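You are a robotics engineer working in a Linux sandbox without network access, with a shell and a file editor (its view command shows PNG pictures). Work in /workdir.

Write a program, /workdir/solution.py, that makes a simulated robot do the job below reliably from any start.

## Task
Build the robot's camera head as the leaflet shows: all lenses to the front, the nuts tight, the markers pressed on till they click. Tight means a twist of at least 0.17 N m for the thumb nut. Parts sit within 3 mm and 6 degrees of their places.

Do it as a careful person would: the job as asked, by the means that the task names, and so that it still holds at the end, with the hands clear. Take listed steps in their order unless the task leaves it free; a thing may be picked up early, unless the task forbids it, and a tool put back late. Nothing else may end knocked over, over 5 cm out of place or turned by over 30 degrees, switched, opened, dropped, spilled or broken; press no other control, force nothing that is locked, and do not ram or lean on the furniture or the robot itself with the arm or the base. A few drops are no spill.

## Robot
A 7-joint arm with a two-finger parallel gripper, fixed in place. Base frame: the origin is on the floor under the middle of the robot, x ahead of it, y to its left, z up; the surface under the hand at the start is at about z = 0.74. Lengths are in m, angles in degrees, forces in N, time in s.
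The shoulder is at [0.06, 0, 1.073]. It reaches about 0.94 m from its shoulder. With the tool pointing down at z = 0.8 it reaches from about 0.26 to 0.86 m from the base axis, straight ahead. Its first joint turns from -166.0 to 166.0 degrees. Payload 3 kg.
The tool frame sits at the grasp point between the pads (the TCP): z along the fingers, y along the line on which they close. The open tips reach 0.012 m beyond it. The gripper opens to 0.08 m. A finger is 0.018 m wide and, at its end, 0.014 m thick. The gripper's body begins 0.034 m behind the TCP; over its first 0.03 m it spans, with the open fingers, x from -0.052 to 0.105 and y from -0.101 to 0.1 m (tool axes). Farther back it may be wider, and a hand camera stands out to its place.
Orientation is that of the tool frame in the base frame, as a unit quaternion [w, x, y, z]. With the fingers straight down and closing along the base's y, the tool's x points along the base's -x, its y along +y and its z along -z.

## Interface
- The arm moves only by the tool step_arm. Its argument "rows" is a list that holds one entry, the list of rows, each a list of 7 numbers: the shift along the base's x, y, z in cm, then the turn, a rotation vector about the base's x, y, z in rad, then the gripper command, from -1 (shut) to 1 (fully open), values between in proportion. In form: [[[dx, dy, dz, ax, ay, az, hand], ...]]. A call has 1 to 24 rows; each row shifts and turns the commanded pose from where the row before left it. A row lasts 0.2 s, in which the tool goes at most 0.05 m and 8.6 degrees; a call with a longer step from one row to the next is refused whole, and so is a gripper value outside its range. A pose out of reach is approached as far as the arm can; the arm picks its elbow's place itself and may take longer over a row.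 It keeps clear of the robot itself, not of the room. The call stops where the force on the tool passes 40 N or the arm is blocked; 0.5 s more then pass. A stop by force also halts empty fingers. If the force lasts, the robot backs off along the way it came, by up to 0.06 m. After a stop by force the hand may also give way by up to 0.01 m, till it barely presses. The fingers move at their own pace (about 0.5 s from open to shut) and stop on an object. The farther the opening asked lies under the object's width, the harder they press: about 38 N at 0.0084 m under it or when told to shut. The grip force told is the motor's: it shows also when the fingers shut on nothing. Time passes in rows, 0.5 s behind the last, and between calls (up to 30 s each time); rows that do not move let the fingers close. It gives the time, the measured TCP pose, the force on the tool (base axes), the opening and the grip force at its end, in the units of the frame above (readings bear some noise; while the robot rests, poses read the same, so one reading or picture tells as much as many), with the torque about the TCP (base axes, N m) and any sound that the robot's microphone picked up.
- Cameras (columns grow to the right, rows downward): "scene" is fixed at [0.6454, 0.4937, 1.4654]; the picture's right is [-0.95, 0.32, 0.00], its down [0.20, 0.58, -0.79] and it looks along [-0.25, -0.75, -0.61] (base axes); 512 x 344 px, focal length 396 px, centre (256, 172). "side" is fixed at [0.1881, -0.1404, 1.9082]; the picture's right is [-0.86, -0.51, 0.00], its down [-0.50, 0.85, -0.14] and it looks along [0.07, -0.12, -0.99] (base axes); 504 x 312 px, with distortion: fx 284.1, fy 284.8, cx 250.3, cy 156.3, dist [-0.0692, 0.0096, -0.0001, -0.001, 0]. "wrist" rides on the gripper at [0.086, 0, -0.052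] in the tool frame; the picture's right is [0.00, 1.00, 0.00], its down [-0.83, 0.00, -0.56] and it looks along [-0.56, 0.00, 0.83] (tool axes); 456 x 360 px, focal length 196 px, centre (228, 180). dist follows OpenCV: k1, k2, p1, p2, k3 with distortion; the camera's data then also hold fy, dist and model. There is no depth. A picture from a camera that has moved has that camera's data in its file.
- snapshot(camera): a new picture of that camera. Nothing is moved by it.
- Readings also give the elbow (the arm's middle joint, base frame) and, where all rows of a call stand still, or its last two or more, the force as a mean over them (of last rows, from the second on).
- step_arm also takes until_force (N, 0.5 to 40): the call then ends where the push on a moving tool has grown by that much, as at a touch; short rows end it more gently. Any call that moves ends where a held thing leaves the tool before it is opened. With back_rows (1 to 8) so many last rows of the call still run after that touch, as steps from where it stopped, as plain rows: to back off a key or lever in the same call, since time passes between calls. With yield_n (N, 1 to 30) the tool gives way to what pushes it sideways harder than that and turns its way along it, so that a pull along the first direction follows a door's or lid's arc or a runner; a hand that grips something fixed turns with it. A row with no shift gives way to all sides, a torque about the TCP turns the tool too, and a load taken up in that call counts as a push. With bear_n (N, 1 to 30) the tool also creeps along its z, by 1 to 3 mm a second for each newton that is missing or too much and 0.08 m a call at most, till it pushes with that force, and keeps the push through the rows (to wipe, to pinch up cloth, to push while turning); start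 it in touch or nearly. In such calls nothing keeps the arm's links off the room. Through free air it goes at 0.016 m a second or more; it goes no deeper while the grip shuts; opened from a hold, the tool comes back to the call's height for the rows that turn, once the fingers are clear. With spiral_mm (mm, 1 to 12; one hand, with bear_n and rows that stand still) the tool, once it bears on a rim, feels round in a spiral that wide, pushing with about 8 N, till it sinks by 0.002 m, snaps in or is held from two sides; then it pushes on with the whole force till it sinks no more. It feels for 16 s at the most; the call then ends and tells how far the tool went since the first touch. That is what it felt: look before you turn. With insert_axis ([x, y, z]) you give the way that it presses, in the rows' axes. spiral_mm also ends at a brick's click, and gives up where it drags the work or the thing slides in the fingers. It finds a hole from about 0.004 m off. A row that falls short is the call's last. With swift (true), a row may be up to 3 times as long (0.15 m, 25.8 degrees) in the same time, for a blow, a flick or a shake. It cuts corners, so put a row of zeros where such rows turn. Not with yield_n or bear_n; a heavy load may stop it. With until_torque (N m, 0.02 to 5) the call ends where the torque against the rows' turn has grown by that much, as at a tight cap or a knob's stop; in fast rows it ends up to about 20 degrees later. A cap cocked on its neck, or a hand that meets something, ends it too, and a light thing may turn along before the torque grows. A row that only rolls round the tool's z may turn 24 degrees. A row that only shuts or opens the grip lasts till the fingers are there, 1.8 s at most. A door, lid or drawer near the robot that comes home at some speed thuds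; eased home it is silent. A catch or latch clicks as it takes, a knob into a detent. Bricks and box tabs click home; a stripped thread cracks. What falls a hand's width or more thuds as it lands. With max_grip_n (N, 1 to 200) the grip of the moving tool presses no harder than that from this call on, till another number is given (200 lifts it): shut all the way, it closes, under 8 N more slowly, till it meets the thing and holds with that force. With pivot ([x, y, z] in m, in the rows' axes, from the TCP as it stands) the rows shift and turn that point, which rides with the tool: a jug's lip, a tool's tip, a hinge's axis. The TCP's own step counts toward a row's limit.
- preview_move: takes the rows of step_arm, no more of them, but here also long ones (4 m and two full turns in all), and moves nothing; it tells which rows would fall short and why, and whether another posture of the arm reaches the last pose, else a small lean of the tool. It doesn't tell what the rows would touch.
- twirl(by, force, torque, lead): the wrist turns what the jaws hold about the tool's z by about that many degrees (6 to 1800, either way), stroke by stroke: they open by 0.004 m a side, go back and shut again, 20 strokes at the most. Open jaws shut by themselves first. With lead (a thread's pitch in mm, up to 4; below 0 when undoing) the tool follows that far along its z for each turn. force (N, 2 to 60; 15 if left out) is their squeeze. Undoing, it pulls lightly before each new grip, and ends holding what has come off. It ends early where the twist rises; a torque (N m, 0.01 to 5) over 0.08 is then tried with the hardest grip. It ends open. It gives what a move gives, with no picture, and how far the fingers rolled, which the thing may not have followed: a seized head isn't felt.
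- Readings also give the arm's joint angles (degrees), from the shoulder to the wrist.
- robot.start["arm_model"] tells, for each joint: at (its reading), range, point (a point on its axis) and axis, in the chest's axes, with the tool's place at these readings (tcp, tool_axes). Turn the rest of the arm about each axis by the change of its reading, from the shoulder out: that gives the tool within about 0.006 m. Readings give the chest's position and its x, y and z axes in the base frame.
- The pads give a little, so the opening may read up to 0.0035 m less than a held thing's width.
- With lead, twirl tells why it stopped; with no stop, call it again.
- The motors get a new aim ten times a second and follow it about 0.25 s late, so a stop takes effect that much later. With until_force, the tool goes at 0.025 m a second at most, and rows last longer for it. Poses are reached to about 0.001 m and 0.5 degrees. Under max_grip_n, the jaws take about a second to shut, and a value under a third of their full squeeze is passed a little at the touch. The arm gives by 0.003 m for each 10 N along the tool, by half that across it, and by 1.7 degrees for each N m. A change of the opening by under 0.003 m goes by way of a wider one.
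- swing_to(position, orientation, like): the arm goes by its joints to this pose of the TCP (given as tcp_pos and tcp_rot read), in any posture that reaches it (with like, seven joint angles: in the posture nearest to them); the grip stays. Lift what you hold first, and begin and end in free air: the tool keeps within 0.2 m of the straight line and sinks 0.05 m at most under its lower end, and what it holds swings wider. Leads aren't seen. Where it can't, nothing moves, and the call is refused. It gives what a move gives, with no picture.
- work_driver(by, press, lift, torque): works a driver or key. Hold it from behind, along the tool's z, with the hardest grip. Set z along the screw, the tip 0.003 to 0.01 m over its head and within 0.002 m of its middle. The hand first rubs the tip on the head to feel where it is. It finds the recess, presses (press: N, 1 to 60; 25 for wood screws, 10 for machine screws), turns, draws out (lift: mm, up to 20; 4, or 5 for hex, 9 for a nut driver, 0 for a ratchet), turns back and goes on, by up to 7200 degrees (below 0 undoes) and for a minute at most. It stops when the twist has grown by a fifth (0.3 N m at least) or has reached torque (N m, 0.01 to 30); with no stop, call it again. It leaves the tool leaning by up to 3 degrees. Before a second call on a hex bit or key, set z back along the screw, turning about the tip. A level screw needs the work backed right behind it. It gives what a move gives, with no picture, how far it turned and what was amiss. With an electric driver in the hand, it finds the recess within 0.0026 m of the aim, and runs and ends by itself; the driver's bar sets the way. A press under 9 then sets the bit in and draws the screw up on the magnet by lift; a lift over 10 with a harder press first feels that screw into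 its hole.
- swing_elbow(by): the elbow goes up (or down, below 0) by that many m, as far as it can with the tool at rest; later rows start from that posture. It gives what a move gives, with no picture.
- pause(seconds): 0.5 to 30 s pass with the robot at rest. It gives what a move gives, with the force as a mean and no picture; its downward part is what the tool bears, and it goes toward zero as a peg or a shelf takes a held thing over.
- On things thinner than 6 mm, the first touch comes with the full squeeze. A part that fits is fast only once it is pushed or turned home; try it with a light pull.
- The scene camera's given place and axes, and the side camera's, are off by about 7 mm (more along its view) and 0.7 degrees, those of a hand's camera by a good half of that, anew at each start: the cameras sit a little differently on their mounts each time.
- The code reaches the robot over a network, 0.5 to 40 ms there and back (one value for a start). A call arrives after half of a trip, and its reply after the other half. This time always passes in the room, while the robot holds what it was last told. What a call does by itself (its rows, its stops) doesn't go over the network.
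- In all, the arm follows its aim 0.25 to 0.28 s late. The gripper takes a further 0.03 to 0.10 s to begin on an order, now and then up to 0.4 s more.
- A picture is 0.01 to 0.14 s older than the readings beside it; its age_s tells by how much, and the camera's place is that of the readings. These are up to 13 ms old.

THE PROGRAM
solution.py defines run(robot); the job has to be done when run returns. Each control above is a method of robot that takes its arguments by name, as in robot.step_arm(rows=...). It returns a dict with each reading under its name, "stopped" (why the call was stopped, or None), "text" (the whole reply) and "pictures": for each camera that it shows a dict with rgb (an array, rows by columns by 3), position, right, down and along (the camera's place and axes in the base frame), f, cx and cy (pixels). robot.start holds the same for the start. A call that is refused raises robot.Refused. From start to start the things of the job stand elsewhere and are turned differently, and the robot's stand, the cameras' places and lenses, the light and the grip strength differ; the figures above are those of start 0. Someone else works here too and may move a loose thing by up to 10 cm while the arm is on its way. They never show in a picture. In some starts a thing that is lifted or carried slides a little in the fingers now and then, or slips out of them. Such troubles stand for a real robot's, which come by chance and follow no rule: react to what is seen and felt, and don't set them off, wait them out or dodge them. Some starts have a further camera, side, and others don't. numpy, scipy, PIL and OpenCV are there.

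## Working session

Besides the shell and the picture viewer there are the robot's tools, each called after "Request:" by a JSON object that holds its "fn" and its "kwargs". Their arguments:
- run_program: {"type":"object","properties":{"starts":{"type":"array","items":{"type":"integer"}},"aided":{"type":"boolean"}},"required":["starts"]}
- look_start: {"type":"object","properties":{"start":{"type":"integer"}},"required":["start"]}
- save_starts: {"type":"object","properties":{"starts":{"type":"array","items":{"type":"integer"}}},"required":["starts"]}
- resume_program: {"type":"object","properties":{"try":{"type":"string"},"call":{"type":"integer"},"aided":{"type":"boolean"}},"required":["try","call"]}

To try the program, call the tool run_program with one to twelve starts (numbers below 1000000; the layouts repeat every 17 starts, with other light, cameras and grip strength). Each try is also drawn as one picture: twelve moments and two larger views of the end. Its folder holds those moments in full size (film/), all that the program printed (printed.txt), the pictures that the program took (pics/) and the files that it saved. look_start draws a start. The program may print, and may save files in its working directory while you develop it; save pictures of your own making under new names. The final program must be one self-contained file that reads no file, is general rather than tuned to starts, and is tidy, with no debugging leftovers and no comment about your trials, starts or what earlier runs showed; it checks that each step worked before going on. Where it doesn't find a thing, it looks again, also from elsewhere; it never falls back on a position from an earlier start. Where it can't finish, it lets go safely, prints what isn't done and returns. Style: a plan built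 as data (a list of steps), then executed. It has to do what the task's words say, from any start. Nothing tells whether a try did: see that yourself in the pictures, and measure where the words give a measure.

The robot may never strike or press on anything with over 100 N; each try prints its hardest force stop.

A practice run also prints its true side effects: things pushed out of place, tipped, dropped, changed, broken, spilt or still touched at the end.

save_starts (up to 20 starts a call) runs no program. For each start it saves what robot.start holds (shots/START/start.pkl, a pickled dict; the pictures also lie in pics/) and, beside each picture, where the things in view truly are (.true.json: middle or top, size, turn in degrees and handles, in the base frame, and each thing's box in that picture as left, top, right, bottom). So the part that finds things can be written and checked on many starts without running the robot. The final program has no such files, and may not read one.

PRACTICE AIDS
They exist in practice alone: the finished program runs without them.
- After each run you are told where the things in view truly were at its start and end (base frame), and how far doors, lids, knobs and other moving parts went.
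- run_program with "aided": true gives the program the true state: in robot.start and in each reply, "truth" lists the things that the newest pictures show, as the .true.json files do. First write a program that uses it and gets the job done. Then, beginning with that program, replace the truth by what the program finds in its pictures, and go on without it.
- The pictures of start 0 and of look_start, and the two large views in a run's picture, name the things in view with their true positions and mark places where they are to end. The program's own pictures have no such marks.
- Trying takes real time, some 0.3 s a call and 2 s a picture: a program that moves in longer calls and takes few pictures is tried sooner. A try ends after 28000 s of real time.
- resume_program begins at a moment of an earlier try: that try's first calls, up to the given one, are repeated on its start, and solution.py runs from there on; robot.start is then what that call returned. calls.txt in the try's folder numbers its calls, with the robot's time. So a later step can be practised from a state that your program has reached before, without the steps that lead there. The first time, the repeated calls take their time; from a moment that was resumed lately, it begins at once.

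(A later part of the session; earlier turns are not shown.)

Request:
{"fn": "run_program", "kwargs": {"starts": [100,101,102,103,104,105,106,107,108,109,110,111]}}

```text
start 100: the program ran to its end; ended at 1847 s after 608 calls; force stops 0; side effects: none; picture: runs/029_start100/film.png
truly, at the start (base frame, m): head base middle [0.519, -0.082, 0.793], turned -104.0 degrees; blue camera middle [0.482, 0.142, 0.756], turned -85.0 degrees; blue camera middle [0.571, 0.12, 0.756], turned -81.0 degrees; orange camera middle [0.555, 0.219, 0.757], turned -61.0 degrees; circuit board middle [0.474, 0.29, 0.751], turned 103.0 degrees; spacer middle [0.355, 0.317, 0.761], turned -23.0 degrees; spacer middle [0.284, 0.185, 0.761], turned 72.0 degrees; spacer middle [0.374, -0.031, 0.761], turned -7.0 degrees; spacer middle [0.282, -0.144, 0.761], turned 102.0 degrees; top plate middle [0.508, -0.377, 0.768], turned -108.0 degrees; depth sensor middle [0.304, -0.477, 0.753], turned -114.0 degrees; yellow lamp middle [0.666, -0.378, 0.755], turned 69.0 degrees; yellow lamp middle [0.401, -0.245, 0.755], turned 176.0 degrees; thumb nut middle [0.301, -0.078, 0.747], turned 64.0 degrees; thumb nut middle [0.349, -0.234, 0.747], turned -105.0 degrees; thumb nut middle [0.334, -0.368, 0.747], turned -77.0 degrees
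truly, at the end (base frame, m): head base middle [0.518, -0.082, 0.793], turned -104.0 degrees; blue camera middle [0.507, -0.015, 0.802], turned -104.0 degrees; blue camera middle [0.477, -0.136, 0.802], turned -104.0 degrees; orange camera middle [0.499, -0.077, 0.803], turned -104.0 degrees; circuit board middle [0.545, -0.088, 0.797], turned 76.0 degrees; spacer middle [0.575, 0.016, 0.807], turned -81.0 degrees; spacer middle [0.524, -0.195, 0.807], turned 42.0 degrees; spacer middle [0.512, 0.031, 0.807], turned -7.0 degrees; spacer middle [0.461, -0.179, 0.807], turned 103.0 degrees; top plate middle [0.519, -0.081, 0.836], turned -104.0 degrees; depth sensor middle [0.507, -0.082, 0.85], turned -104.0 degrees; yellow lamp middle [0.666, -0.378, 0.755], turned 69.0 degrees; yellow lamp middle [0.401, -0.245, 0.755], turned 176.0 degrees; thumb nut middle [0.524, -0.194, 0.841], turned -88.0 degrees; thumb nut middle [0.575, 0.016, 0.841], turned -86.0 degrees; thumb nut middle [0.462, -0.179, 0.841], turned -72.0 degrees
done: find the base
done: find the parts
done: left blue camera
done: orange camera
done: right blue camera
done: circuit board
done: front left spacer
done: back left spacer
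done: front right spacer
done: back right spacer
done: check the lower deck
done: top plate
done: front left thumb nut
done: tighten the front left thumb nut
done: back left thumb nut
done: tighten the back left thumb nut
done: front right thumb nut
done: tighten the front right thumb nut
done: back right thumb nut
done: tighten the back right thumb nut
done: left short marker
done: press the left short marker home
done: right short marker
done: press the right short marker home
done: left long marker
done: press the left long marker home
done: right long marker
done: press the right long marker home
setback at depth sensor: the depth sensor does not sit in its place
setback at depth sensor: there is no way to grip the depth sensor
setback at depth sensor: there is no way to grip the depth sensor
setback at depth sensor: there is no way to grip the depth sensor
setback at depth sensor: there is no way to grip the depth sensor
setback at depth sensor: there is no way to grip the depth sensor
setback at depth sensor: there is no way to grip the depth sensor
setback at depth sensor: there is no way to grip the depth sensor
setback at depth sensor: there is no way to grip the depth sensor
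NOT DONE: depth sensor, left lamp, right lamp, check the upper deck, take the hand away

start 101: the program ran to its end; ended at 1566 s after 592 calls; force stops 1, the hardest at 40 N; side effects: none; picture: runs/029_start101/film.png
truly, at the start (base frame, m): head base middle [0.583, 0.032, 0.793], turned -92.0 degrees; blue camera middle [0.504, 0.255, 0.756], turned -109.0 degrees; blue camera middle [0.671, 0.31, 0.756], turned -99.0 degrees; orange camera middle [0.636, 0.384, 0.757], turned -73.0 degrees; circuit board middle [0.531, 0.458, 0.751], turned 62.0 degrees; spacer middle [0.448, 0.352, 0.761], turned 157.0 degrees; spacer middle [0.356, 0.391, 0.761], turned 167.0 degrees; spacer middle [0.612, 0.266, 0.761], turned 80.0 degrees; spacer middle [0.448, 0.121, 0.761], turned 54.0 degrees; top plate middle [0.564, -0.3, 0.768], turned -113.0 degrees; depth sensor middle [0.389, -0.021, 0.753], turned 164.0 degrees; yellow lamp middle [0.335, -0.36, 0.755], turned -170.0 degrees; yellow lamp middle [0.676, -0.132, 0.755], turned -27.0 degrees; thumb nut middle [0.453, -0.123, 0.747], turned -76.0 degrees; thumb nut middle [0.347, -0.086, 0.747], turned -126.0 degrees; thumb nut middle [0.379, -0.256, 0.747], turned -83.0 degrees
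truly, at the end (base frame, m): head base middle [0.582, 0.03, 0.793], turned -92.0 degrees; blue camera middle [0.558, 0.093, 0.802], turned -92.0 degrees; blue camera middle [0.553, -0.031, 0.802], turned -92.0 degrees; orange camera middle [0.563, 0.032, 0.803], turned -92.0 degrees; circuit board middle [0.61, 0.03, 0.797], turned -92.0 degrees; spacer middle [0.555, 0.139, 0.807], turned 125.0 degrees; spacer middle [0.545, -0.076, 0.807], turned 112.0 degrees; spacer middle [0.619, 0.136, 0.807], turned 63.0 degrees; top plate middle [0.583, 0.03, 0.836], turned -93.0 degrees; depth sensor middle [0.571, 0.03, 0.847], turned -92.0 degrees; yellow lamp middle [0.584, 0.114, 0.849], turned -92.0 degrees; yellow lamp middle [0.577, -0.054, 0.849], turned -92.0 degrees; thumb nut middle [0.545, -0.076, 0.841], turned -92.0 degrees; thumb nut middle [0.619, 0.137, 0.841], turned -122.0 degrees; thumb nut middle [0.609, -0.079, 0.841], turned -107.0 degrees; thumb nut middle [0.555, 0.14, 0.841], turned 43.0 degrees
done: find the base
done: find the parts
done: left blue camera
done: orange camera
done: right blue camera
done: circuit board
done: front left spacer
done: back left spacer
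done: front right spacer
done: back right spacer
done: check the lower deck
done: top plate
done: front left thumb nut
done: tighten the front left thumb nut
done: back left thumb nut
done: tighten the back left thumb nut
done: front right thumb nut
done: tighten the front right thumb nut
done: back right thumb nut
done: tighten the back right thumb nut
done: left short marker
done: press the left short marker home
done: right short marker
done: press the right short marker home
done: left long marker
done: press the left long marker home
done: right long marker
done: press the right long marker home
done: depth sensor
done: left lamp
done: right lamp
done: check the upper deck
done: take the hand away

start 102: the program ran to its end; ended at 1601 s after 641 calls; force stops 0; side effects: none; picture: runs/029_start102/film.png
truly, at the start (base frame, m): head base middle [0.41, -0.297, 0.793], turned -135.0 degrees; blue camera middle [0.52, -0.131, 0.756], turned -45.0 degrees; blue camera middle [0.589, -0.166, 0.756], turned -124.0 degrees; orange camera middle [0.766, -0.184, 0.757], turned -101.0 degrees; circuit board middle [0.48, 0.038, 0.751], turned 162.0 degrees; spacer middle [0.3, -0.264, 0.761], turned -115.0 degrees; spacer middle [0.5, -0.401, 0.761], turned 124.0 degrees; spacer middle [0.543, -0.197, 0.761], turned -118.0 degrees; spacer middle [0.308, -0.21, 0.761], turned 134.0 degrees; top plate middle [0.235, -0.539, 0.768], turned -125.0 degrees; depth sensor middle [0.107, -0.312, 0.753], turned -103.0 degrees; yellow lamp middle [0.238, -0.395, 0.755], turned 144.0 degrees; yellow lamp middle [0.121, -0.664, 0.755], turned 117.0 degrees; thumb nut middle [0.239, -0.209, 0.747], turned 134.0 degrees; thumb nut middle [0.188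, -0.443, 0.747], turned -99.0 degrees; thumb nut middle [0.138, -0.498, 0.747], turned -158.0 degrees
truly, at the end (base frame, m): head base middle [0.41, -0.296, 0.793], turned -135.0 degrees; blue camera middle [0.347, -0.321, 0.802], turned -135.0 degrees; blue camera middle [0.434, -0.234, 0.802], turned -135.0 degrees; orange camera middle [0.396, -0.282, 0.803], turned -135.0 degrees; circuit board middle [0.43, -0.316, 0.797], turned -135.0 degrees; spacer middle [0.312, -0.35, 0.807], turned -99.0 degrees; spacer middle [0.463, -0.198, 0.807], turned 130.0 degrees; spacer middle [0.356, -0.395, 0.807], turned 9.0 degrees; spacer middle [0.508, -0.243, 0.807], turned 173.0 degrees; top plate middle [0.41, -0.296, 0.836], turned -135.0 degrees; depth sensor middle [0.401, -0.289, 0.847], turned -134.0 degrees; yellow lamp middle [0.349, -0.355, 0.849], turned -134.0 degrees; yellow lamp middle [0.467, -0.235, 0.849], turned -135.0 degrees; thumb nut middle [0.356, -0.396, 0.841], turned 111.0 degrees; thumb nut middle [0.463, -0.197, 0.841], turned -30.0 degrees; thumb nut middle [0.311, -0.35, 0.841], turned -165.0 degrees
done: find the base
done: find the parts
done: left blue camera
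done: orange camera
done: right blue camera
done: circuit board
done: front left spacer
done: back left spacer
done: front right spacer
setback at back right spacer: the fingers have shut on nothing
done: back right spacer
done: check the lower deck
done: top plate
done: front left thumb nut
done: tighten the front left thumb nut
done: back left thumb nut
done: tighten the back left thumb nut
done: front right thumb nut
done: tighten the front right thumb nut
done: back right thumb nut
done: tighten the back right thumb nut
done: left short marker
done: press the left short marker home
done: right short marker
done: press the right short marker home
done: left long marker
done: press the left long marker home
done: right long marker
done: press the right long marker home
done: depth sensor
done: left lamp
done: right lamp
done: check the upper deck
done: take the hand away

start 103: the program ran to its end; ended at 1222 s after 467 calls; force stops 0; side effects: ch nut2 on the floor; ch lamp0 is still touched; picture: runs/029_start103/film.png
truly, at the start (base frame, m): head base middle [0.534, 0.01, 0.793], turned 168.0 degrees; blue camera middle [0.565, 0.148, 0.756], turned -64.0 degrees; blue camera middle [0.53, 0.245, 0.756], turned -69.0 degrees; orange camera middle [0.625, 0.322, 0.757], turned 42.0 degrees; circuit board middle [0.333, 0.206, 0.751], turned 119.0 degrees; spacer middle [0.348, 0.313, 0.761], turned 132.0 degrees; spacer middle [0.499, 0.357, 0.761], turned 164.0 degrees; spacer middle [0.509, 0.143, 0.761], turned 87.0 degrees; spacer middle [0.674, 0.162, 0.761], turned -146.0 degrees; top plate middle [0.613, -0.293, 0.768], turned -107.0 degrees; depth sensor middle [0.569, -0.497, 0.753], turned -24.0 degrees; yellow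 lamp middle [0.384, -0.352, 0.755], turned -176.0 degrees; yellow lamp middle [0.365, -0.432, 0.755], turned -112.0 degrees; thumb nut middle [0.427, -0.127, 0.747], turned 124.0 degrees; thumb nut middle [0.417, -0.215, 0.747], turned -80.0 degrees; thumb nut middle [0.421, -0.292, 0.747], turned -75.0 degrees
truly, at the end (base frame, m): head base middle [0.541, 0.014, 0.793], turned 170.0 degrees; blue camera middle [0.484, 0.051, 0.802], turned 170.0 degrees; blue camera middle [0.606, 0.03, 0.802], turned 170.0 degrees; orange camera middle [0.544, 0.034, 0.803], turned 170.0 degrees; circuit board middle [0.536, -0.014, 0.797], turned 170.0 degrees; spacer middle [0.429, 0.001, 0.807], turned -16.0 degrees; spacer middle [0.641, -0.037, 0.807], turned 119.0 degrees; spacer middle [0.44, 0.064, 0.807], turned -167.0 degrees; spacer middle [0.652, 0.026, 0.807], turned -154.0 degrees; top plate middle [0.541, 0.013, 0.836], turned 170.0 degrees; depth sensor middle [0.569, -0.497, 0.753], turned -24.0 degrees; yellow lamp middle [0.45, -0.187, 1.054], turned 154.0 degrees; yellow lamp middle [0.365, -0.432, 0.755], turned -112.0 degrees; thumb nut middle [0.642, -0.037, 0.841], turned 149.0 degrees; thumb nut middle [0.653, 0.026, 0.841], turned -69.0 degrees; thumb nut middle [0.115, 0.457, 0.011], turned 10.0 degrees
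done: find the base
done: find the parts
done: left blue camera
done: orange camera
done: right blue camera
done: circuit board
done: front left spacer
done: back left spacer
done: front right spacer
done: back right spacer
done: check the lower deck
done: top plate
done: front left thumb nut
done: tighten the front left thumb nut
done: back left thumb nut
done: tighten the back left thumb nut
done: front right thumb nut
done: tighten the front right thumb nut
setback at back right thumb nut: the fingers have shut on nothing
setback at back right thumb nut: the fingers have shut on nothing
setback at back right thumb nut: something lies where the thumb nut was to be put down
setback at back right thumb nut: something lies where the thumb nut was to be put down
setback at back right thumb nut: something lies where the thumb nut was to be put down
setback at back right thumb nut: something lies where the thumb nut was to be put down
setback at back right thumb nut: something lies where the thumb nut was to be put down
setback at back right thumb nut: something lies where the thumb nut was to be put down
setback at back right thumb nut: something lies where the thumb nut was to be put down
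NOT DONE: back right thumb nut, tighten the back right thumb nut, left short marker, press the left short marker home, right short marker, press the right short marker home, left long marker, press the left long marker home, right long marker, press the right long marker home, depth sensor, left lamp, right lamp, check the upper deck, take the hand away

start 104: the program ran to its end; ended at 1590 s after 606 calls; force stops 0; side effects: none; picture: runs/029_start104/film.png
truly, at the start (base frame, m): head base middle [0.442, 0.537, 0.793], turned -32.0 degrees; blue camera middle [0.328, 0.69, 0.756], turned -50.0 degrees; blue camera middle [0.269, 0.754, 0.756], turned -79.0 degrees; orange camera middle [0.212, 0.84, 0.757], turned -20.0 degrees; circuit board middle [0.031, 0.765, 0.751], turned 87.0 degrees; spacer middle [0.129, 0.455, 0.761], turned 87.0 degrees; spacer middle [0.285, 0.505, 0.761], turned -62.0 degrees; spacer middle [0.179, 0.428, 0.761], turned 51.0 degrees; spacer middle [0.063, 0.585, 0.761], turned -20.0 degrees; top plate middle [0.644, 0.332, 0.768], turned -56.0 degrees; depth sensor middle [0.328, 0.391, 0.753], turned -173.0 degrees; yellow lamp middle [0.578, 0.058, 0.755], turned -28.0 degrees; yellow lamp middle [0.423, 0.313, 0.755], turned -66.0 degrees; thumb nut middle [0.353, 0.306, 0.747], turned -100.0 degrees; thumb nut middle [0.507, 0.304, 0.747], turned 31.0 degrees; thumb nut middle [0.536, 0.255, 0.747], turned -62.0 degrees
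truly, at the end (base frame, m): head base middle [0.441, 0.537, 0.793], turned -32.0 degrees; blue camera middle [0.479, 0.481, 0.802], turned -32.0 degrees; blue camera middle [0.374, 0.548, 0.802], turned -33.0 degrees; orange camera middle [0.43, 0.519, 0.803], turned -33.0 degrees; circuit board middle [0.455, 0.56, 0.797], turned -33.0 degrees; spacer middle [0.367, 0.622, 0.807], turned 72.0 degrees; spacer middle [0.515, 0.451, 0.807], turned -49.0 degrees; spacer middle [0.333, 0.567, 0.807], turned 36.0 degrees; spacer middle [0.549, 0.506, 0.807], turned -143.0 degrees; top plate middle [0.441, 0.537, 0.836], turned -32.0 degrees; depth sensor middle [0.435, 0.529, 0.847], turned -32.0 degrees; yellow lamp middle [0.511, 0.49, 0.849], turned -33.0 degrees; yellow lamp middle [0.369, 0.582, 0.849], turned -32.0 degrees; thumb nut middle [0.367, 0.622, 0.841], turned -110.0 degrees; thumb nut middle [0.549, 0.506, 0.841], turned -10.0 degrees; thumb nut middle [0.515, 0.452, 0.841], turned -73.0 degrees
done: find the base
done: find the parts
done: left blue camera
done: orange camera
done: right blue camera
done: circuit board
done: front left spacer
done: back left spacer
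done: front right spacer
done: back right spacer
done: check the lower deck
done: top plate
done: front left thumb nut
done: tighten the front left thumb nut
done: back left thumb nut
done: tighten the back left thumb nut
done: front right thumb nut
done: tighten the front right thumb nut
done: back right thumb nut
done: tighten the back right thumb nut
done: left short marker
done: press the left short marker home
done: right short marker
done: press the right short marker home
setback at left long marker: the long marker is not where it was
setback at left long marker: the long marker is not where it was
done: left long marker
done: press the left long marker home
done: right long marker
done: press the right long marker home
done: depth sensor
done: left lamp
setback at right lamp: the lamp is not where it was
done: right lamp
done: check the upper deck
done: take the hand away

start 105: the program ran to its end; ended at 1500 s after 584 calls; force stops 0; side effects: none; picture: runs/029_start105/film.png
truly, at the start (base frame, m): head base middle [0.481, 0.376, 0.793], turned 37.0 degrees; blue camera middle [0.413, 0.508, 0.756], turned 19.0 degrees; blue camera middle [0.284, 0.615, 0.756], turned -106.0 degrees; orange camera middle [0.42, 0.656, 0.757], turned -71.0 degrees; circuit board middle [0.183, 0.649, 0.751], turned 3.0 degrees; spacer middle [0.293, 0.303, 0.761], turned -148.0 degrees; spacer middle [0.477, 0.579, 0.761], turned -161.0 degrees; spacer middle [0.15, 0.49, 0.761], turned -125.0 degrees; spacer middle [0.477, 0.706, 0.761], turned 79.0 degrees; top plate middle [0.779, 0.227, 0.768], turned -54.0 degrees; depth sensor middle [0.595, 0.261, 0.753], turned -34.0 degrees; yellow lamp middle [0.563, 0.059, 0.755], turned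 50.0 degrees; yellow lamp middle [0.763, 0.106, 0.755], turned -23.0 degrees; thumb nut middle [0.459, 0.159, 0.747], turned -25.0 degrees; thumb nut middle [0.523, 0.13, 0.747], turned -13.0 degrees; thumb nut middle [0.534, 0.21, 0.747], turned -80.0 degrees
truly, at the end (base frame, m): head base middle [0.481, 0.375, 0.793], turned 38.0 degrees; blue camera middle [0.449, 0.316, 0.802], turned 38.0 degrees; blue camera middle [0.547, 0.392, 0.802], turned 38.0 degrees; orange camera middle [0.493, 0.359, 0.803], turned 37.0 degrees; circuit board middle [0.464, 0.397, 0.797], turned 38.0 degrees; spacer middle [0.416, 0.282, 0.807], turned -140.0 degrees; spacer middle [0.586, 0.416, 0.807], turned -164.0 degrees; spacer middle [0.377, 0.333, 0.807], turned -177.0 degrees; top plate middle [0.482, 0.375, 0.836], turned 38.0 degrees; depth sensor middle [0.488, 0.367, 0.847], turned 38.0 degrees; yellow lamp middle [0.416, 0.322, 0.849], turned 38.0 degrees; yellow lamp middle [0.548, 0.426, 0.849], turned 38.0 degrees; thumb nut middle [0.547, 0.466, 0.841], turned -26.0 degrees; thumb nut middle [0.416, 0.283, 0.841], turned -5.0 degrees; thumb nut middle [0.586, 0.416, 0.841], turned -50.0 degrees; thumb nut middle [0.377, 0.334, 0.841], turned -5.0 degrees
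done: find the base
done: find the parts
done: left blue camera
done: orange camera
done: right blue camera
done: circuit board
done: front left spacer
done: back left spacer
done: front right spacer
done: back right spacer
done: check the lower deck
done: top plate
done: front left thumb nut
done: tighten the front left thumb nut
done: back left thumb nut
done: tighten the back left thumb nut
done: front right thumb nut
done: tighten the front right thumb nut
done: back right thumb nut
done: tighten the back right thumb nut
done: left short marker
done: press the left short marker home
done: right short marker
done: press the right short marker home
done: left long marker
done: press the left long marker home
done: right long marker
done: press the right long marker home
done: depth sensor
done: left lamp
done: right lamp
done: check the upper deck
done: take the hand away

start 106: the program ran to its end; ended at 1625 s after 613 calls; force stops 0; side effects: none; picture: runs/029_start106/film.png
truly, at the start (base frame, m): head base middle [0.487, 0.016, 0.793], turned 177.0 degrees; blue camera middle [0.604, 0.165, 0.756], turned -66.0 degrees; blue camera middle [0.621, 0.334, 0.756], turned 117.0 degrees; orange camera middle [0.564, 0.44, 0.757], turned -78.0 degrees; circuit board middle [0.516, 0.315, 0.751], turned -86.0 degrees; spacer middle [0.334, 0.17, 0.761], turned 148.0 degrees; spacer middle [0.72, 0.363, 0.761], turned -147.0 degrees; spacer middle [0.451, 0.125, 0.761], turned -158.0 degrees; spacer middle [0.4, 0.535, 0.761], turned 53.0 degrees; top plate middle [0.584, -0.246, 0.768], turned -84.0 degrees; depth sensor middle [0.312, 0.005, 0.753], turned 78.0 degrees; yellow lamp middle [0.342, -0.126, 0.755], turned 114.0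 degrees; yellow lamp middle [0.422, -0.294, 0.755], turned 168.0 degrees; thumb nut middle [0.407, -0.095, 0.747], turned -92.0 degrees; thumb nut middle [0.468, -0.152, 0.747], turned -58.0 degrees; thumb nut middle [0.339, -0.173, 0.747], turned -74.0 degrees
truly, at the end (base frame, m): head base middle [0.487, 0.015, 0.793], turned 176.0 degrees; blue camera middle [0.427, 0.046, 0.802], turned 177.0 degrees; blue camera middle [0.551, 0.038, 0.802], turned 176.0 degrees; orange camera middle [0.489, 0.036, 0.803], turned 176.0 degrees; circuit board middle [0.486, -0.012, 0.797], turned -3.0 degrees; spacer middle [0.593, -0.024, 0.807], turned 111.0 degrees; spacer middle [0.597, 0.04, 0.807], turned -180.0 degrees; spacer middle [0.377, -0.01, 0.807], turned -41.0 degrees; spacer middle [0.381, 0.054, 0.807], turned -12.0 degrees; top plate middle [0.487, 0.016, 0.836], turned 177.0 degrees; depth sensor middle [0.487, 0.027, 0.847], turned 177.0 degrees; yellow lamp middle [0.404, 0.021, 0.849], turned 177.0 degrees; yellow lamp middle [0.571, 0.013, 0.849], turned 177.0 degrees; thumb nut middle [0.381, 0.054, 0.841], turned -97.0 degrees; thumb nut middle [0.593, -0.023, 0.841], turned -29.0 degrees; thumb nut middle [0.377, -0.01, 0.841], turned -95.0 degrees
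done: find the base
done: find the parts
done: left blue camera
done: orange camera
done: right blue camera
setback at circuit board: the fingers have shut on nothing
done: circuit board
done: front left spacer
done: back left spacer
done: front right spacer
done: back right spacer
done: check the lower deck
done: top plate
done: front left thumb nut
done: tighten the front left thumb nut
done: back left thumb nut
done: tighten the back left thumb nut
done: front right thumb nut
done: tighten the front right thumb nut
done: back right thumb nut
done: tighten the back right thumb nut
done: left short marker
done: press the left short marker home
done: right short marker
done: press the right short marker home
done: left long marker
done: press the left long marker home
done: right long marker
done: press the right long marker home
done: depth sensor
done: left lamp
done: right lamp
done: check the upper deck
done: take the hand away

start 107: the program ran to its end; ended at 1547 s after 573 calls; force stops 0; side effects: none; picture: runs/029_start107/film.png
truly, at the start (base frame, m): head base middle [0.541, 0.379, 0.793], turned -46.0 degrees; blue camera middle [0.375, 0.506, 0.756], turned -58.0 degrees; blue camera middle [0.482, 0.577, 0.756], turned -94.0 degrees; orange camera middle [0.281, 0.545, 0.757], turned -10.0 degrees; circuit board middle [0.275, 0.713, 0.751], turned 49.0 degrees; spacer middle [0.176, 0.426, 0.761], turned 74.0 degrees; spacer middle [0.318, 0.588, 0.761], turned 44.0 degrees; spacer middle [0.568, 0.509, 0.761], turned -85.0 degrees; spacer middle [0.476, 0.24, 0.761], turned -140.0 degrees; top plate middle [0.818, 0.179, 0.768], turned -39.0 degrees; depth sensor middle [0.803, -0.023, 0.753], turned 141.0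 degrees; yellow lamp middle [0.497, 0.153, 0.755], turned -64.0 degrees; yellow lamp middle [0.557, 0.185, 0.755], turned -12.0 degrees; thumb nut middle [0.527, 0.221, 0.747], turned -22.0 degrees; thumb nut middle [0.654, 0.174, 0.747], turned -12.0 degrees; thumb nut middle [0.642, 0.066, 0.747], turned -10.0 degrees
truly, at the end (base frame, m): head base middle [0.54, 0.377, 0.793], turned -49.0 degrees; blue camera middle [0.48, 0.406, 0.802], turned -49.0 degrees; blue camera middle [0.561, 0.313, 0.802], turned -49.0 degrees; orange camera middle [0.525, 0.363, 0.803], turned -49.0 degrees; circuit board middle [0.561, 0.395, 0.797], turned -49.0 degrees; spacer middle [0.493, 0.479, 0.807], turned 40.0 degrees; spacer middle [0.586, 0.274, 0.807], turned 5.0 degrees; spacer middle [0.635, 0.316, 0.807], turned -87.0 degrees; spacer middle [0.445, 0.437, 0.807], turned -129.0 degrees; top plate middle [0.539, 0.376, 0.836], turned -49.0 degrees; depth sensor middle [0.531, 0.37, 0.847], turned -49.0 degrees; yellow lamp middle [0.484, 0.439, 0.849], turned -49.0 degrees; yellow lamp middle [0.593, 0.312, 0.849], turned -49.0 degrees; thumb nut middle [0.635, 0.316, 0.841], turned -80.0 degrees; thumb nut middle [0.445, 0.437, 0.841], turned -55.0 degrees; thumb nut middle [0.587, 0.274, 0.841], turned -9.0 degrees
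done: find the base
done: find the parts
done: left blue camera
done: orange camera
done: right blue camera
done: circuit board
done: front left spacer
done: back left spacer
done: front right spacer
done: back right spacer
done: check the lower deck
done: top plate
done: front left thumb nut
done: tighten the front left thumb nut
done: back left thumb nut
done: tighten the back left thumb nut
done: front right thumb nut
done: tighten the front right thumb nut
done: back right thumb nut
done: tighten the back right thumb nut
done: left short marker
done: press the left short marker home
done: right short marker
done: press the right short marker home
done: left long marker
done: press the left long marker home
done: right long marker
done: press the right long marker home
done: depth sensor
done: left lamp
done: right lamp
done: check the upper deck
done: take the hand away

start 108: the program ran to its end; ended at 2226 s after 916 calls; force stops 0; side effects: none; picture: runs/029_start108/film.png
truly, at the start (base frame, m): head base middle [0.601, 0.407, 0.793], turned -128.0 degrees; blue camera middle [0.546, 0.595, 0.756], turned 120.0 degrees; blue camera middle [0.519, 0.494, 0.756], turned -43.0 degrees; orange camera middle [0.478, 0.731, 0.757], turned -69.0 degrees; circuit board middle [0.214, 0.57, 0.751], turned -124.0 degrees; spacer middle [0.287, 0.531, 0.761], turned -89.0 degrees; spacer middle [0.367, 0.711, 0.761], turned -32.0 degrees; spacer middle [0.4, 0.663, 0.761], turned 100.0 degrees; spacer middle [0.373, 0.515, 0.761], turned -130.0 degrees; top plate middle [0.861, 0.205, 0.768], turned -49.0 degrees; depth sensor middle [0.459, 0.244, 0.753], turned -44.0 degrees; yellow lamp middle [0.72, -0.047, 0.755], turned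 -165.0 degrees; yellow lamp middle [0.761, 0.372, 0.755], turned 163.0 degrees; thumb nut middle [0.645, 0.22, 0.747], turned 61.0 degrees; thumb nut middle [0.563, 0.153, 0.747], turned 66.0 degrees; thumb nut middle [0.727, 0.104, 0.747], turned -32.0 degrees
truly, at the end (base frame, m): head base middle [0.601, 0.406, 0.793], turned -129.0 degrees; blue camera middle [0.541, 0.374, 0.802], turned -129.0 degrees; blue camera middle [0.619, 0.471, 0.802], turned -129.0 degrees; orange camera middle [0.585, 0.419, 0.803], turned -129.0 degrees; circuit board middle [0.623, 0.389, 0.797], turned -129.0 degrees; spacer middle [0.558, 0.301, 0.807], turned -118.0 degrees; spacer middle [0.508, 0.341, 0.807], turned -56.0 degrees; spacer middle [0.693, 0.471, 0.807], turned 105.0 degrees; spacer middle [0.643, 0.51, 0.807], turned -164.0 degrees; top plate middle [0.601, 0.406, 0.836], turned -129.0 degrees; depth sensor middle [0.592, 0.412, 0.847], turned -129.0 degrees; yellow lamp middle [0.652, 0.472, 0.849], turned -129.0 degrees; yellow lamp middle [0.547, 0.341, 0.849], turned -129.0 degrees; thumb nut middle [0.558, 0.302, 0.841], turned 35.0 degrees; thumb nut middle [0.643, 0.511, 0.841], turned 13.0 degrees; thumb nut middle [0.508, 0.342, 0.841], turned -76.0 degrees
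done: find the base
done: find the parts
done: left blue camera
done: orange camera
done: right blue camera
done: circuit board
done: front left spacer
setback at back left spacer: the fingers have shut on nothing
setback at back left spacer: the fingers have shut on nothing
setback at back left spacer: the fingers have shut on nothing
done: back left spacer
done: front right spacer
done: back right spacer
done: check the lower deck
done: top plate
setback at front left thumb nut: the fingers have shut on nothing
done: front left thumb nut
done: tighten the front left thumb nut
done: back left thumb nut
done: tighten the back left thumb nut
done: front right thumb nut
done: tighten the front right thumb nut
done: back right thumb nut
done: tighten the back right thumb nut
done: left short marker
done: press the left short marker home
done: right short marker
done: press the right short marker home
done: left long marker
done: press the left long marker home
done: right long marker
done: press the right long marker home
done: depth sensor
setback at left lamp: the lamp has slid too far in the fingers
setback at left lamp: the fingers have shut on nothing
done: left lamp
done: right lamp
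done: check the upper deck
done: take the hand away

start 109: the program ran to its end; ended at 1777 s after 682 calls; force stops 0; side effects: none; picture: runs/029_start109/film.png
truly, at the start (base frame, m): head base middle [0.501, 0.398, 0.793], turned 149.0 degrees; blue camera middle [0.413, 0.588, 0.756], turned -43.0 degrees; blue camera middle [0.372, 0.621, 0.756], turned -37.0 degrees; orange camera middle [0.324, 0.682, 0.757], turned 68.0 degrees; circuit board middle [0.261, 0.769, 0.751], turned -5.0 degrees; spacer middle [0.422, 0.687, 0.761], turned -48.0 degrees; spacer middle [0.303, 0.485, 0.769], turned 172.0 degrees; spacer middle [0.22, 0.388, 0.761], turned -67.0 degrees; spacer middle [0.213, 0.664, 0.761], turned 43.0 degrees; top plate middle [0.742, 0.198, 0.768], turned -58.0 degrees; depth sensor middle [0.34, 0.248, 0.753], turned 125.0 degrees; yellow lamp middle [0.487, 0.209, 0.755], turned -18.0 degrees; yellow lamp middle [0.571, 0.149, 0.755], turned -97.0 degrees; thumb nut middle [0.535, 0.192, 0.747], turned -60.0 degrees; thumb nut middle [0.474, 0.151, 0.747], turned -21.0 degrees; thumb nut middle [0.555, 0.022, 0.747], turned -63.0 degrees
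truly, at the end (base frame, m): head base middle [0.501, 0.398, 0.793], turned 149.0 degrees; blue camera middle [0.462, 0.452, 0.802], turned 149.0 degrees; blue camera middle [0.567, 0.389, 0.802], turned 149.0 degrees; orange camera middle [0.511, 0.415, 0.803], turned 149.0 degrees; circuit board middle [0.486, 0.373, 0.797], turned -31.0 degrees; spacer middle [0.577, 0.314, 0.807], turned -83.0 degrees; spacer middle [0.392, 0.425, 0.807], turned -174.0 degrees; spacer middle [0.61, 0.369, 0.807], turned 33.0 degrees; top plate middle [0.501, 0.398, 0.836], turned 148.0 degrees; depth sensor middle [0.507, 0.406, 0.847], turned 148.0 degrees; yellow lamp middle [0.573, 0.355, 0.849], turned 148.0 degrees; yellow lamp middle [0.429, 0.444, 0.849], turned 148.0 degrees; thumb nut middle [0.392, 0.426, 0.841], turned -146.0 degrees; thumb nut middle [0.577, 0.314, 0.841], turned -27.0 degrees; thumb nut middle [0.61, 0.369, 0.841], turned -75.0 degrees; thumb nut middle [0.425, 0.481, 0.841], turned -44.0 degrees
done: find the base
done: find the parts
done: left blue camera
done: orange camera
setback at right blue camera: the fingers have shut on nothing
setback at right blue camera: there is no clear way
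setback at right blue camera: the fingers have shut on nothing
done: right blue camera
done: circuit board
done: front left spacer
done: back left spacer
done: front right spacer
done: back right spacer
done: check the lower deck
done: top plate
done: front left thumb nut
done: tighten the front left thumb nut
done: back left thumb nut
done: tighten the back left thumb nut
done: front right thumb nut
done: tighten the front right thumb nut
done: back right thumb nut
done: tighten the back right thumb nut
done: left short marker
done: press the left short marker home
done: right short marker
done: press the right short marker home
done: left long marker
done: press the left long marker home
done: right long marker
done: press the right long marker home
done: depth sensor
done: left lamp
done: right lamp
done: check the upper deck
done: take the hand away

start 110: the program ran to its end; ended at 1655 s after 622 calls; force stops 0; side effects: none; picture: runs/029_start110/film.png
truly, at the start (base frame, m): head base middle [0.435, 0.415, 0.793], turned -42.0 degrees; blue camera middle [0.342, 0.604, 0.756], turned -47.0 degrees; blue camera middle [0.393, 0.722, 0.756], turned -34.0 degrees; orange camera middle [0.246, 0.748, 0.757], turned 152.0 degrees; circuit board middle [0.271, 0.566, 0.751], turned -69.0 degrees; spacer middle [0.427, 0.604, 0.761], turned 115.0 degrees; spacer middle [0.235, 0.36, 0.761], turned 103.0 degrees; spacer middle [0.244, 0.309, 0.761], turned 39.0 degrees; spacer middle [0.103, 0.6, 0.761], turned -177.0 degrees; top plate middle [0.665, 0.258, 0.768], turned -45.0 degrees; depth sensor middle [0.568, 0.243, 0.753], turned -47.0 degrees; yellow lamp middle [0.322, 0.325, 0.755], turned 154.0 degrees; yellow lamp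 middle [0.637, 0.175, 0.755], turned -50.0 degrees; thumb nut middle [0.368, 0.219, 0.747], turned 137.0 degrees; thumb nut middle [0.492, 0.149, 0.747], turned 74.0 degrees; thumb nut middle [0.512, 0.236, 0.747], turned -63.0 degrees
truly, at the end (base frame, m): head base middle [0.436, 0.413, 0.793], turned -42.0 degrees; blue camera middle [0.372, 0.435, 0.802], turned -42.0 degrees; blue camera middle [0.463, 0.352, 0.802], turned -42.0 degrees; orange camera middle [0.422, 0.399, 0.803], turned -43.0 degrees; circuit board middle [0.454, 0.434, 0.797], turned 138.0 degrees; spacer middle [0.377, 0.509, 0.807], turned 120.0 degrees; spacer middle [0.493, 0.317, 0.807], turned 75.0 degrees; spacer middle [0.334, 0.463, 0.807], turned 42.0 degrees; spacer middle [0.537, 0.365, 0.807], turned 130.0 degrees; top plate middle [0.435, 0.413, 0.836], turned -43.0 degrees; depth sensor middle [0.428, 0.405, 0.847], turned -43.0 degrees; yellow lamp middle [0.496, 0.355, 0.849], turned -43.0 degrees; yellow lamp middle [0.373, 0.469, 0.849], turned -44.0 degrees; thumb nut middle [0.494, 0.317, 0.841], turned 123.0 degrees; thumb nut middle [0.377, 0.51, 0.841], turned 96.0 degrees; thumb nut middle [0.537, 0.364, 0.841], turned -101.0 degrees
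done: find the base
done: find the parts
done: left blue camera
done: orange camera
done: right blue camera
done: circuit board
done: front left spacer
done: back left spacer
done: front right spacer
done: back right spacer
done: check the lower deck
done: top plate
done: front left thumb nut
done: tighten the front left thumb nut
done: back left thumb nut
done: tighten the back left thumb nut
done: front right thumb nut
done: tighten the front right thumb nut
done: back right thumb nut
done: tighten the back right thumb nut
done: left short marker
done: press the left short marker home
done: right short marker
done: press the right short marker home
done: left long marker
done: press the left long marker home
done: right long marker
done: press the right long marker home
done: depth sensor
done: left lamp
done: right lamp
done: check the upper deck
done: take the hand away

start 111: the program ran to its end; ended at 1588 s after 594 calls; force stops 0; side effects: none; picture: runs/029_start111/film.png
truly, at the start (base frame, m): head base middle [0.091, 0.548, 0.793], turned -179.0 degrees; blue camera middle [-0.064, 0.531, 0.756], turned 179.0 degrees; blue camera middle [-0.083, 0.643, 0.756], turned -4.0 degrees; orange camera middle [-0.209, 0.53, 0.757], turned -16.0 degrees; circuit board middle [0.184, 0.36, 0.751], turned -75.0 degrees; spacer middle [-0.339, 0.582, 0.761], turned -143.0 degrees; spacer middle [-0.264, 0.427, 0.761], turned 23.0 degrees; spacer middle [-0.293, 0.292, 0.761], turned -167.0 degrees; spacer middle [0.078, 0.313, 0.761], turned 160.0 degrees; top plate middle [0.457, 0.539, 0.768], turned -6.0 degrees; depth sensor middle [0.32, 0.303, 0.753], turned 164.0 degrees; yellow lamp middle [0.325, 0.751, 0.755], turned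 150.0 degrees; yellow lamp middle [0.452, 0.293, 0.755], turned 168.0 degrees; thumb nut middle [0.255, 0.445, 0.747], turned 71.0 degrees; thumb nut middle [0.374, 0.441, 0.747], turned -31.0 degrees; thumb nut middle [0.447, 0.447, 0.747], turned -145.0 degrees
truly, at the end (base frame, m): head base middle [0.091, 0.546, 0.793], turned -178.0 degrees; blue camera middle [0.028, 0.571, 0.802], turned -178.0 degrees; blue camera middle [0.151, 0.575, 0.802], turned -178.0 degrees; orange camera middle [0.09, 0.566, 0.803], turned -178.0 degrees; circuit board middle [0.092, 0.518, 0.797], turned -177.0 degrees; spacer middle [0.2, 0.517, 0.807], turned 174.0 degrees; spacer middle [-0.017, 0.574, 0.807], turned -6.0 degrees; spacer middle [-0.016, 0.511, 0.807], turned 135.0 degrees; spacer middle [0.197, 0.582, 0.807], turned 161.0 degrees; top plate middle [0.091, 0.546, 0.836], turned -178.0 degrees; depth sensor middle [0.09, 0.557, 0.847], turned -178.0 degrees; yellow lamp middle [0.006, 0.545, 0.849], turned -178.0 degrees; yellow lamp middle [0.175, 0.55, 0.849], turned -178.0 degrees; thumb nut middle [-0.016, 0.511, 0.841], turned 33.0 degrees; thumb nut middle [-0.018, 0.575, 0.841], turned -1.0 degrees; thumb nut middle [0.2, 0.518, 0.841], turned -137.0 degrees
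done: find the base
done: find the parts
done: left blue camera
done: orange camera
done: right blue camera
done: circuit board
done: front left spacer
done: back left spacer
done: front right spacer
done: back right spacer
done: check the lower deck
done: top plate
done: front left thumb nut
done: tighten the front left thumb nut
done: back left thumb nut
done: tighten the back left thumb nut
done: front right thumb nut
done: tighten the front right thumb nut
done: back right thumb nut
done: tighten the back right thumb nut
done: left short marker
done: press the left short marker home
done: right short marker
done: press the right short marker home
done: left long marker
done: press the left long marker home
done: right long marker
done: press the right long marker home
done: depth sensor
done: left lamp
done: right lamp
done: check the upper deck
done: take the hand away
```

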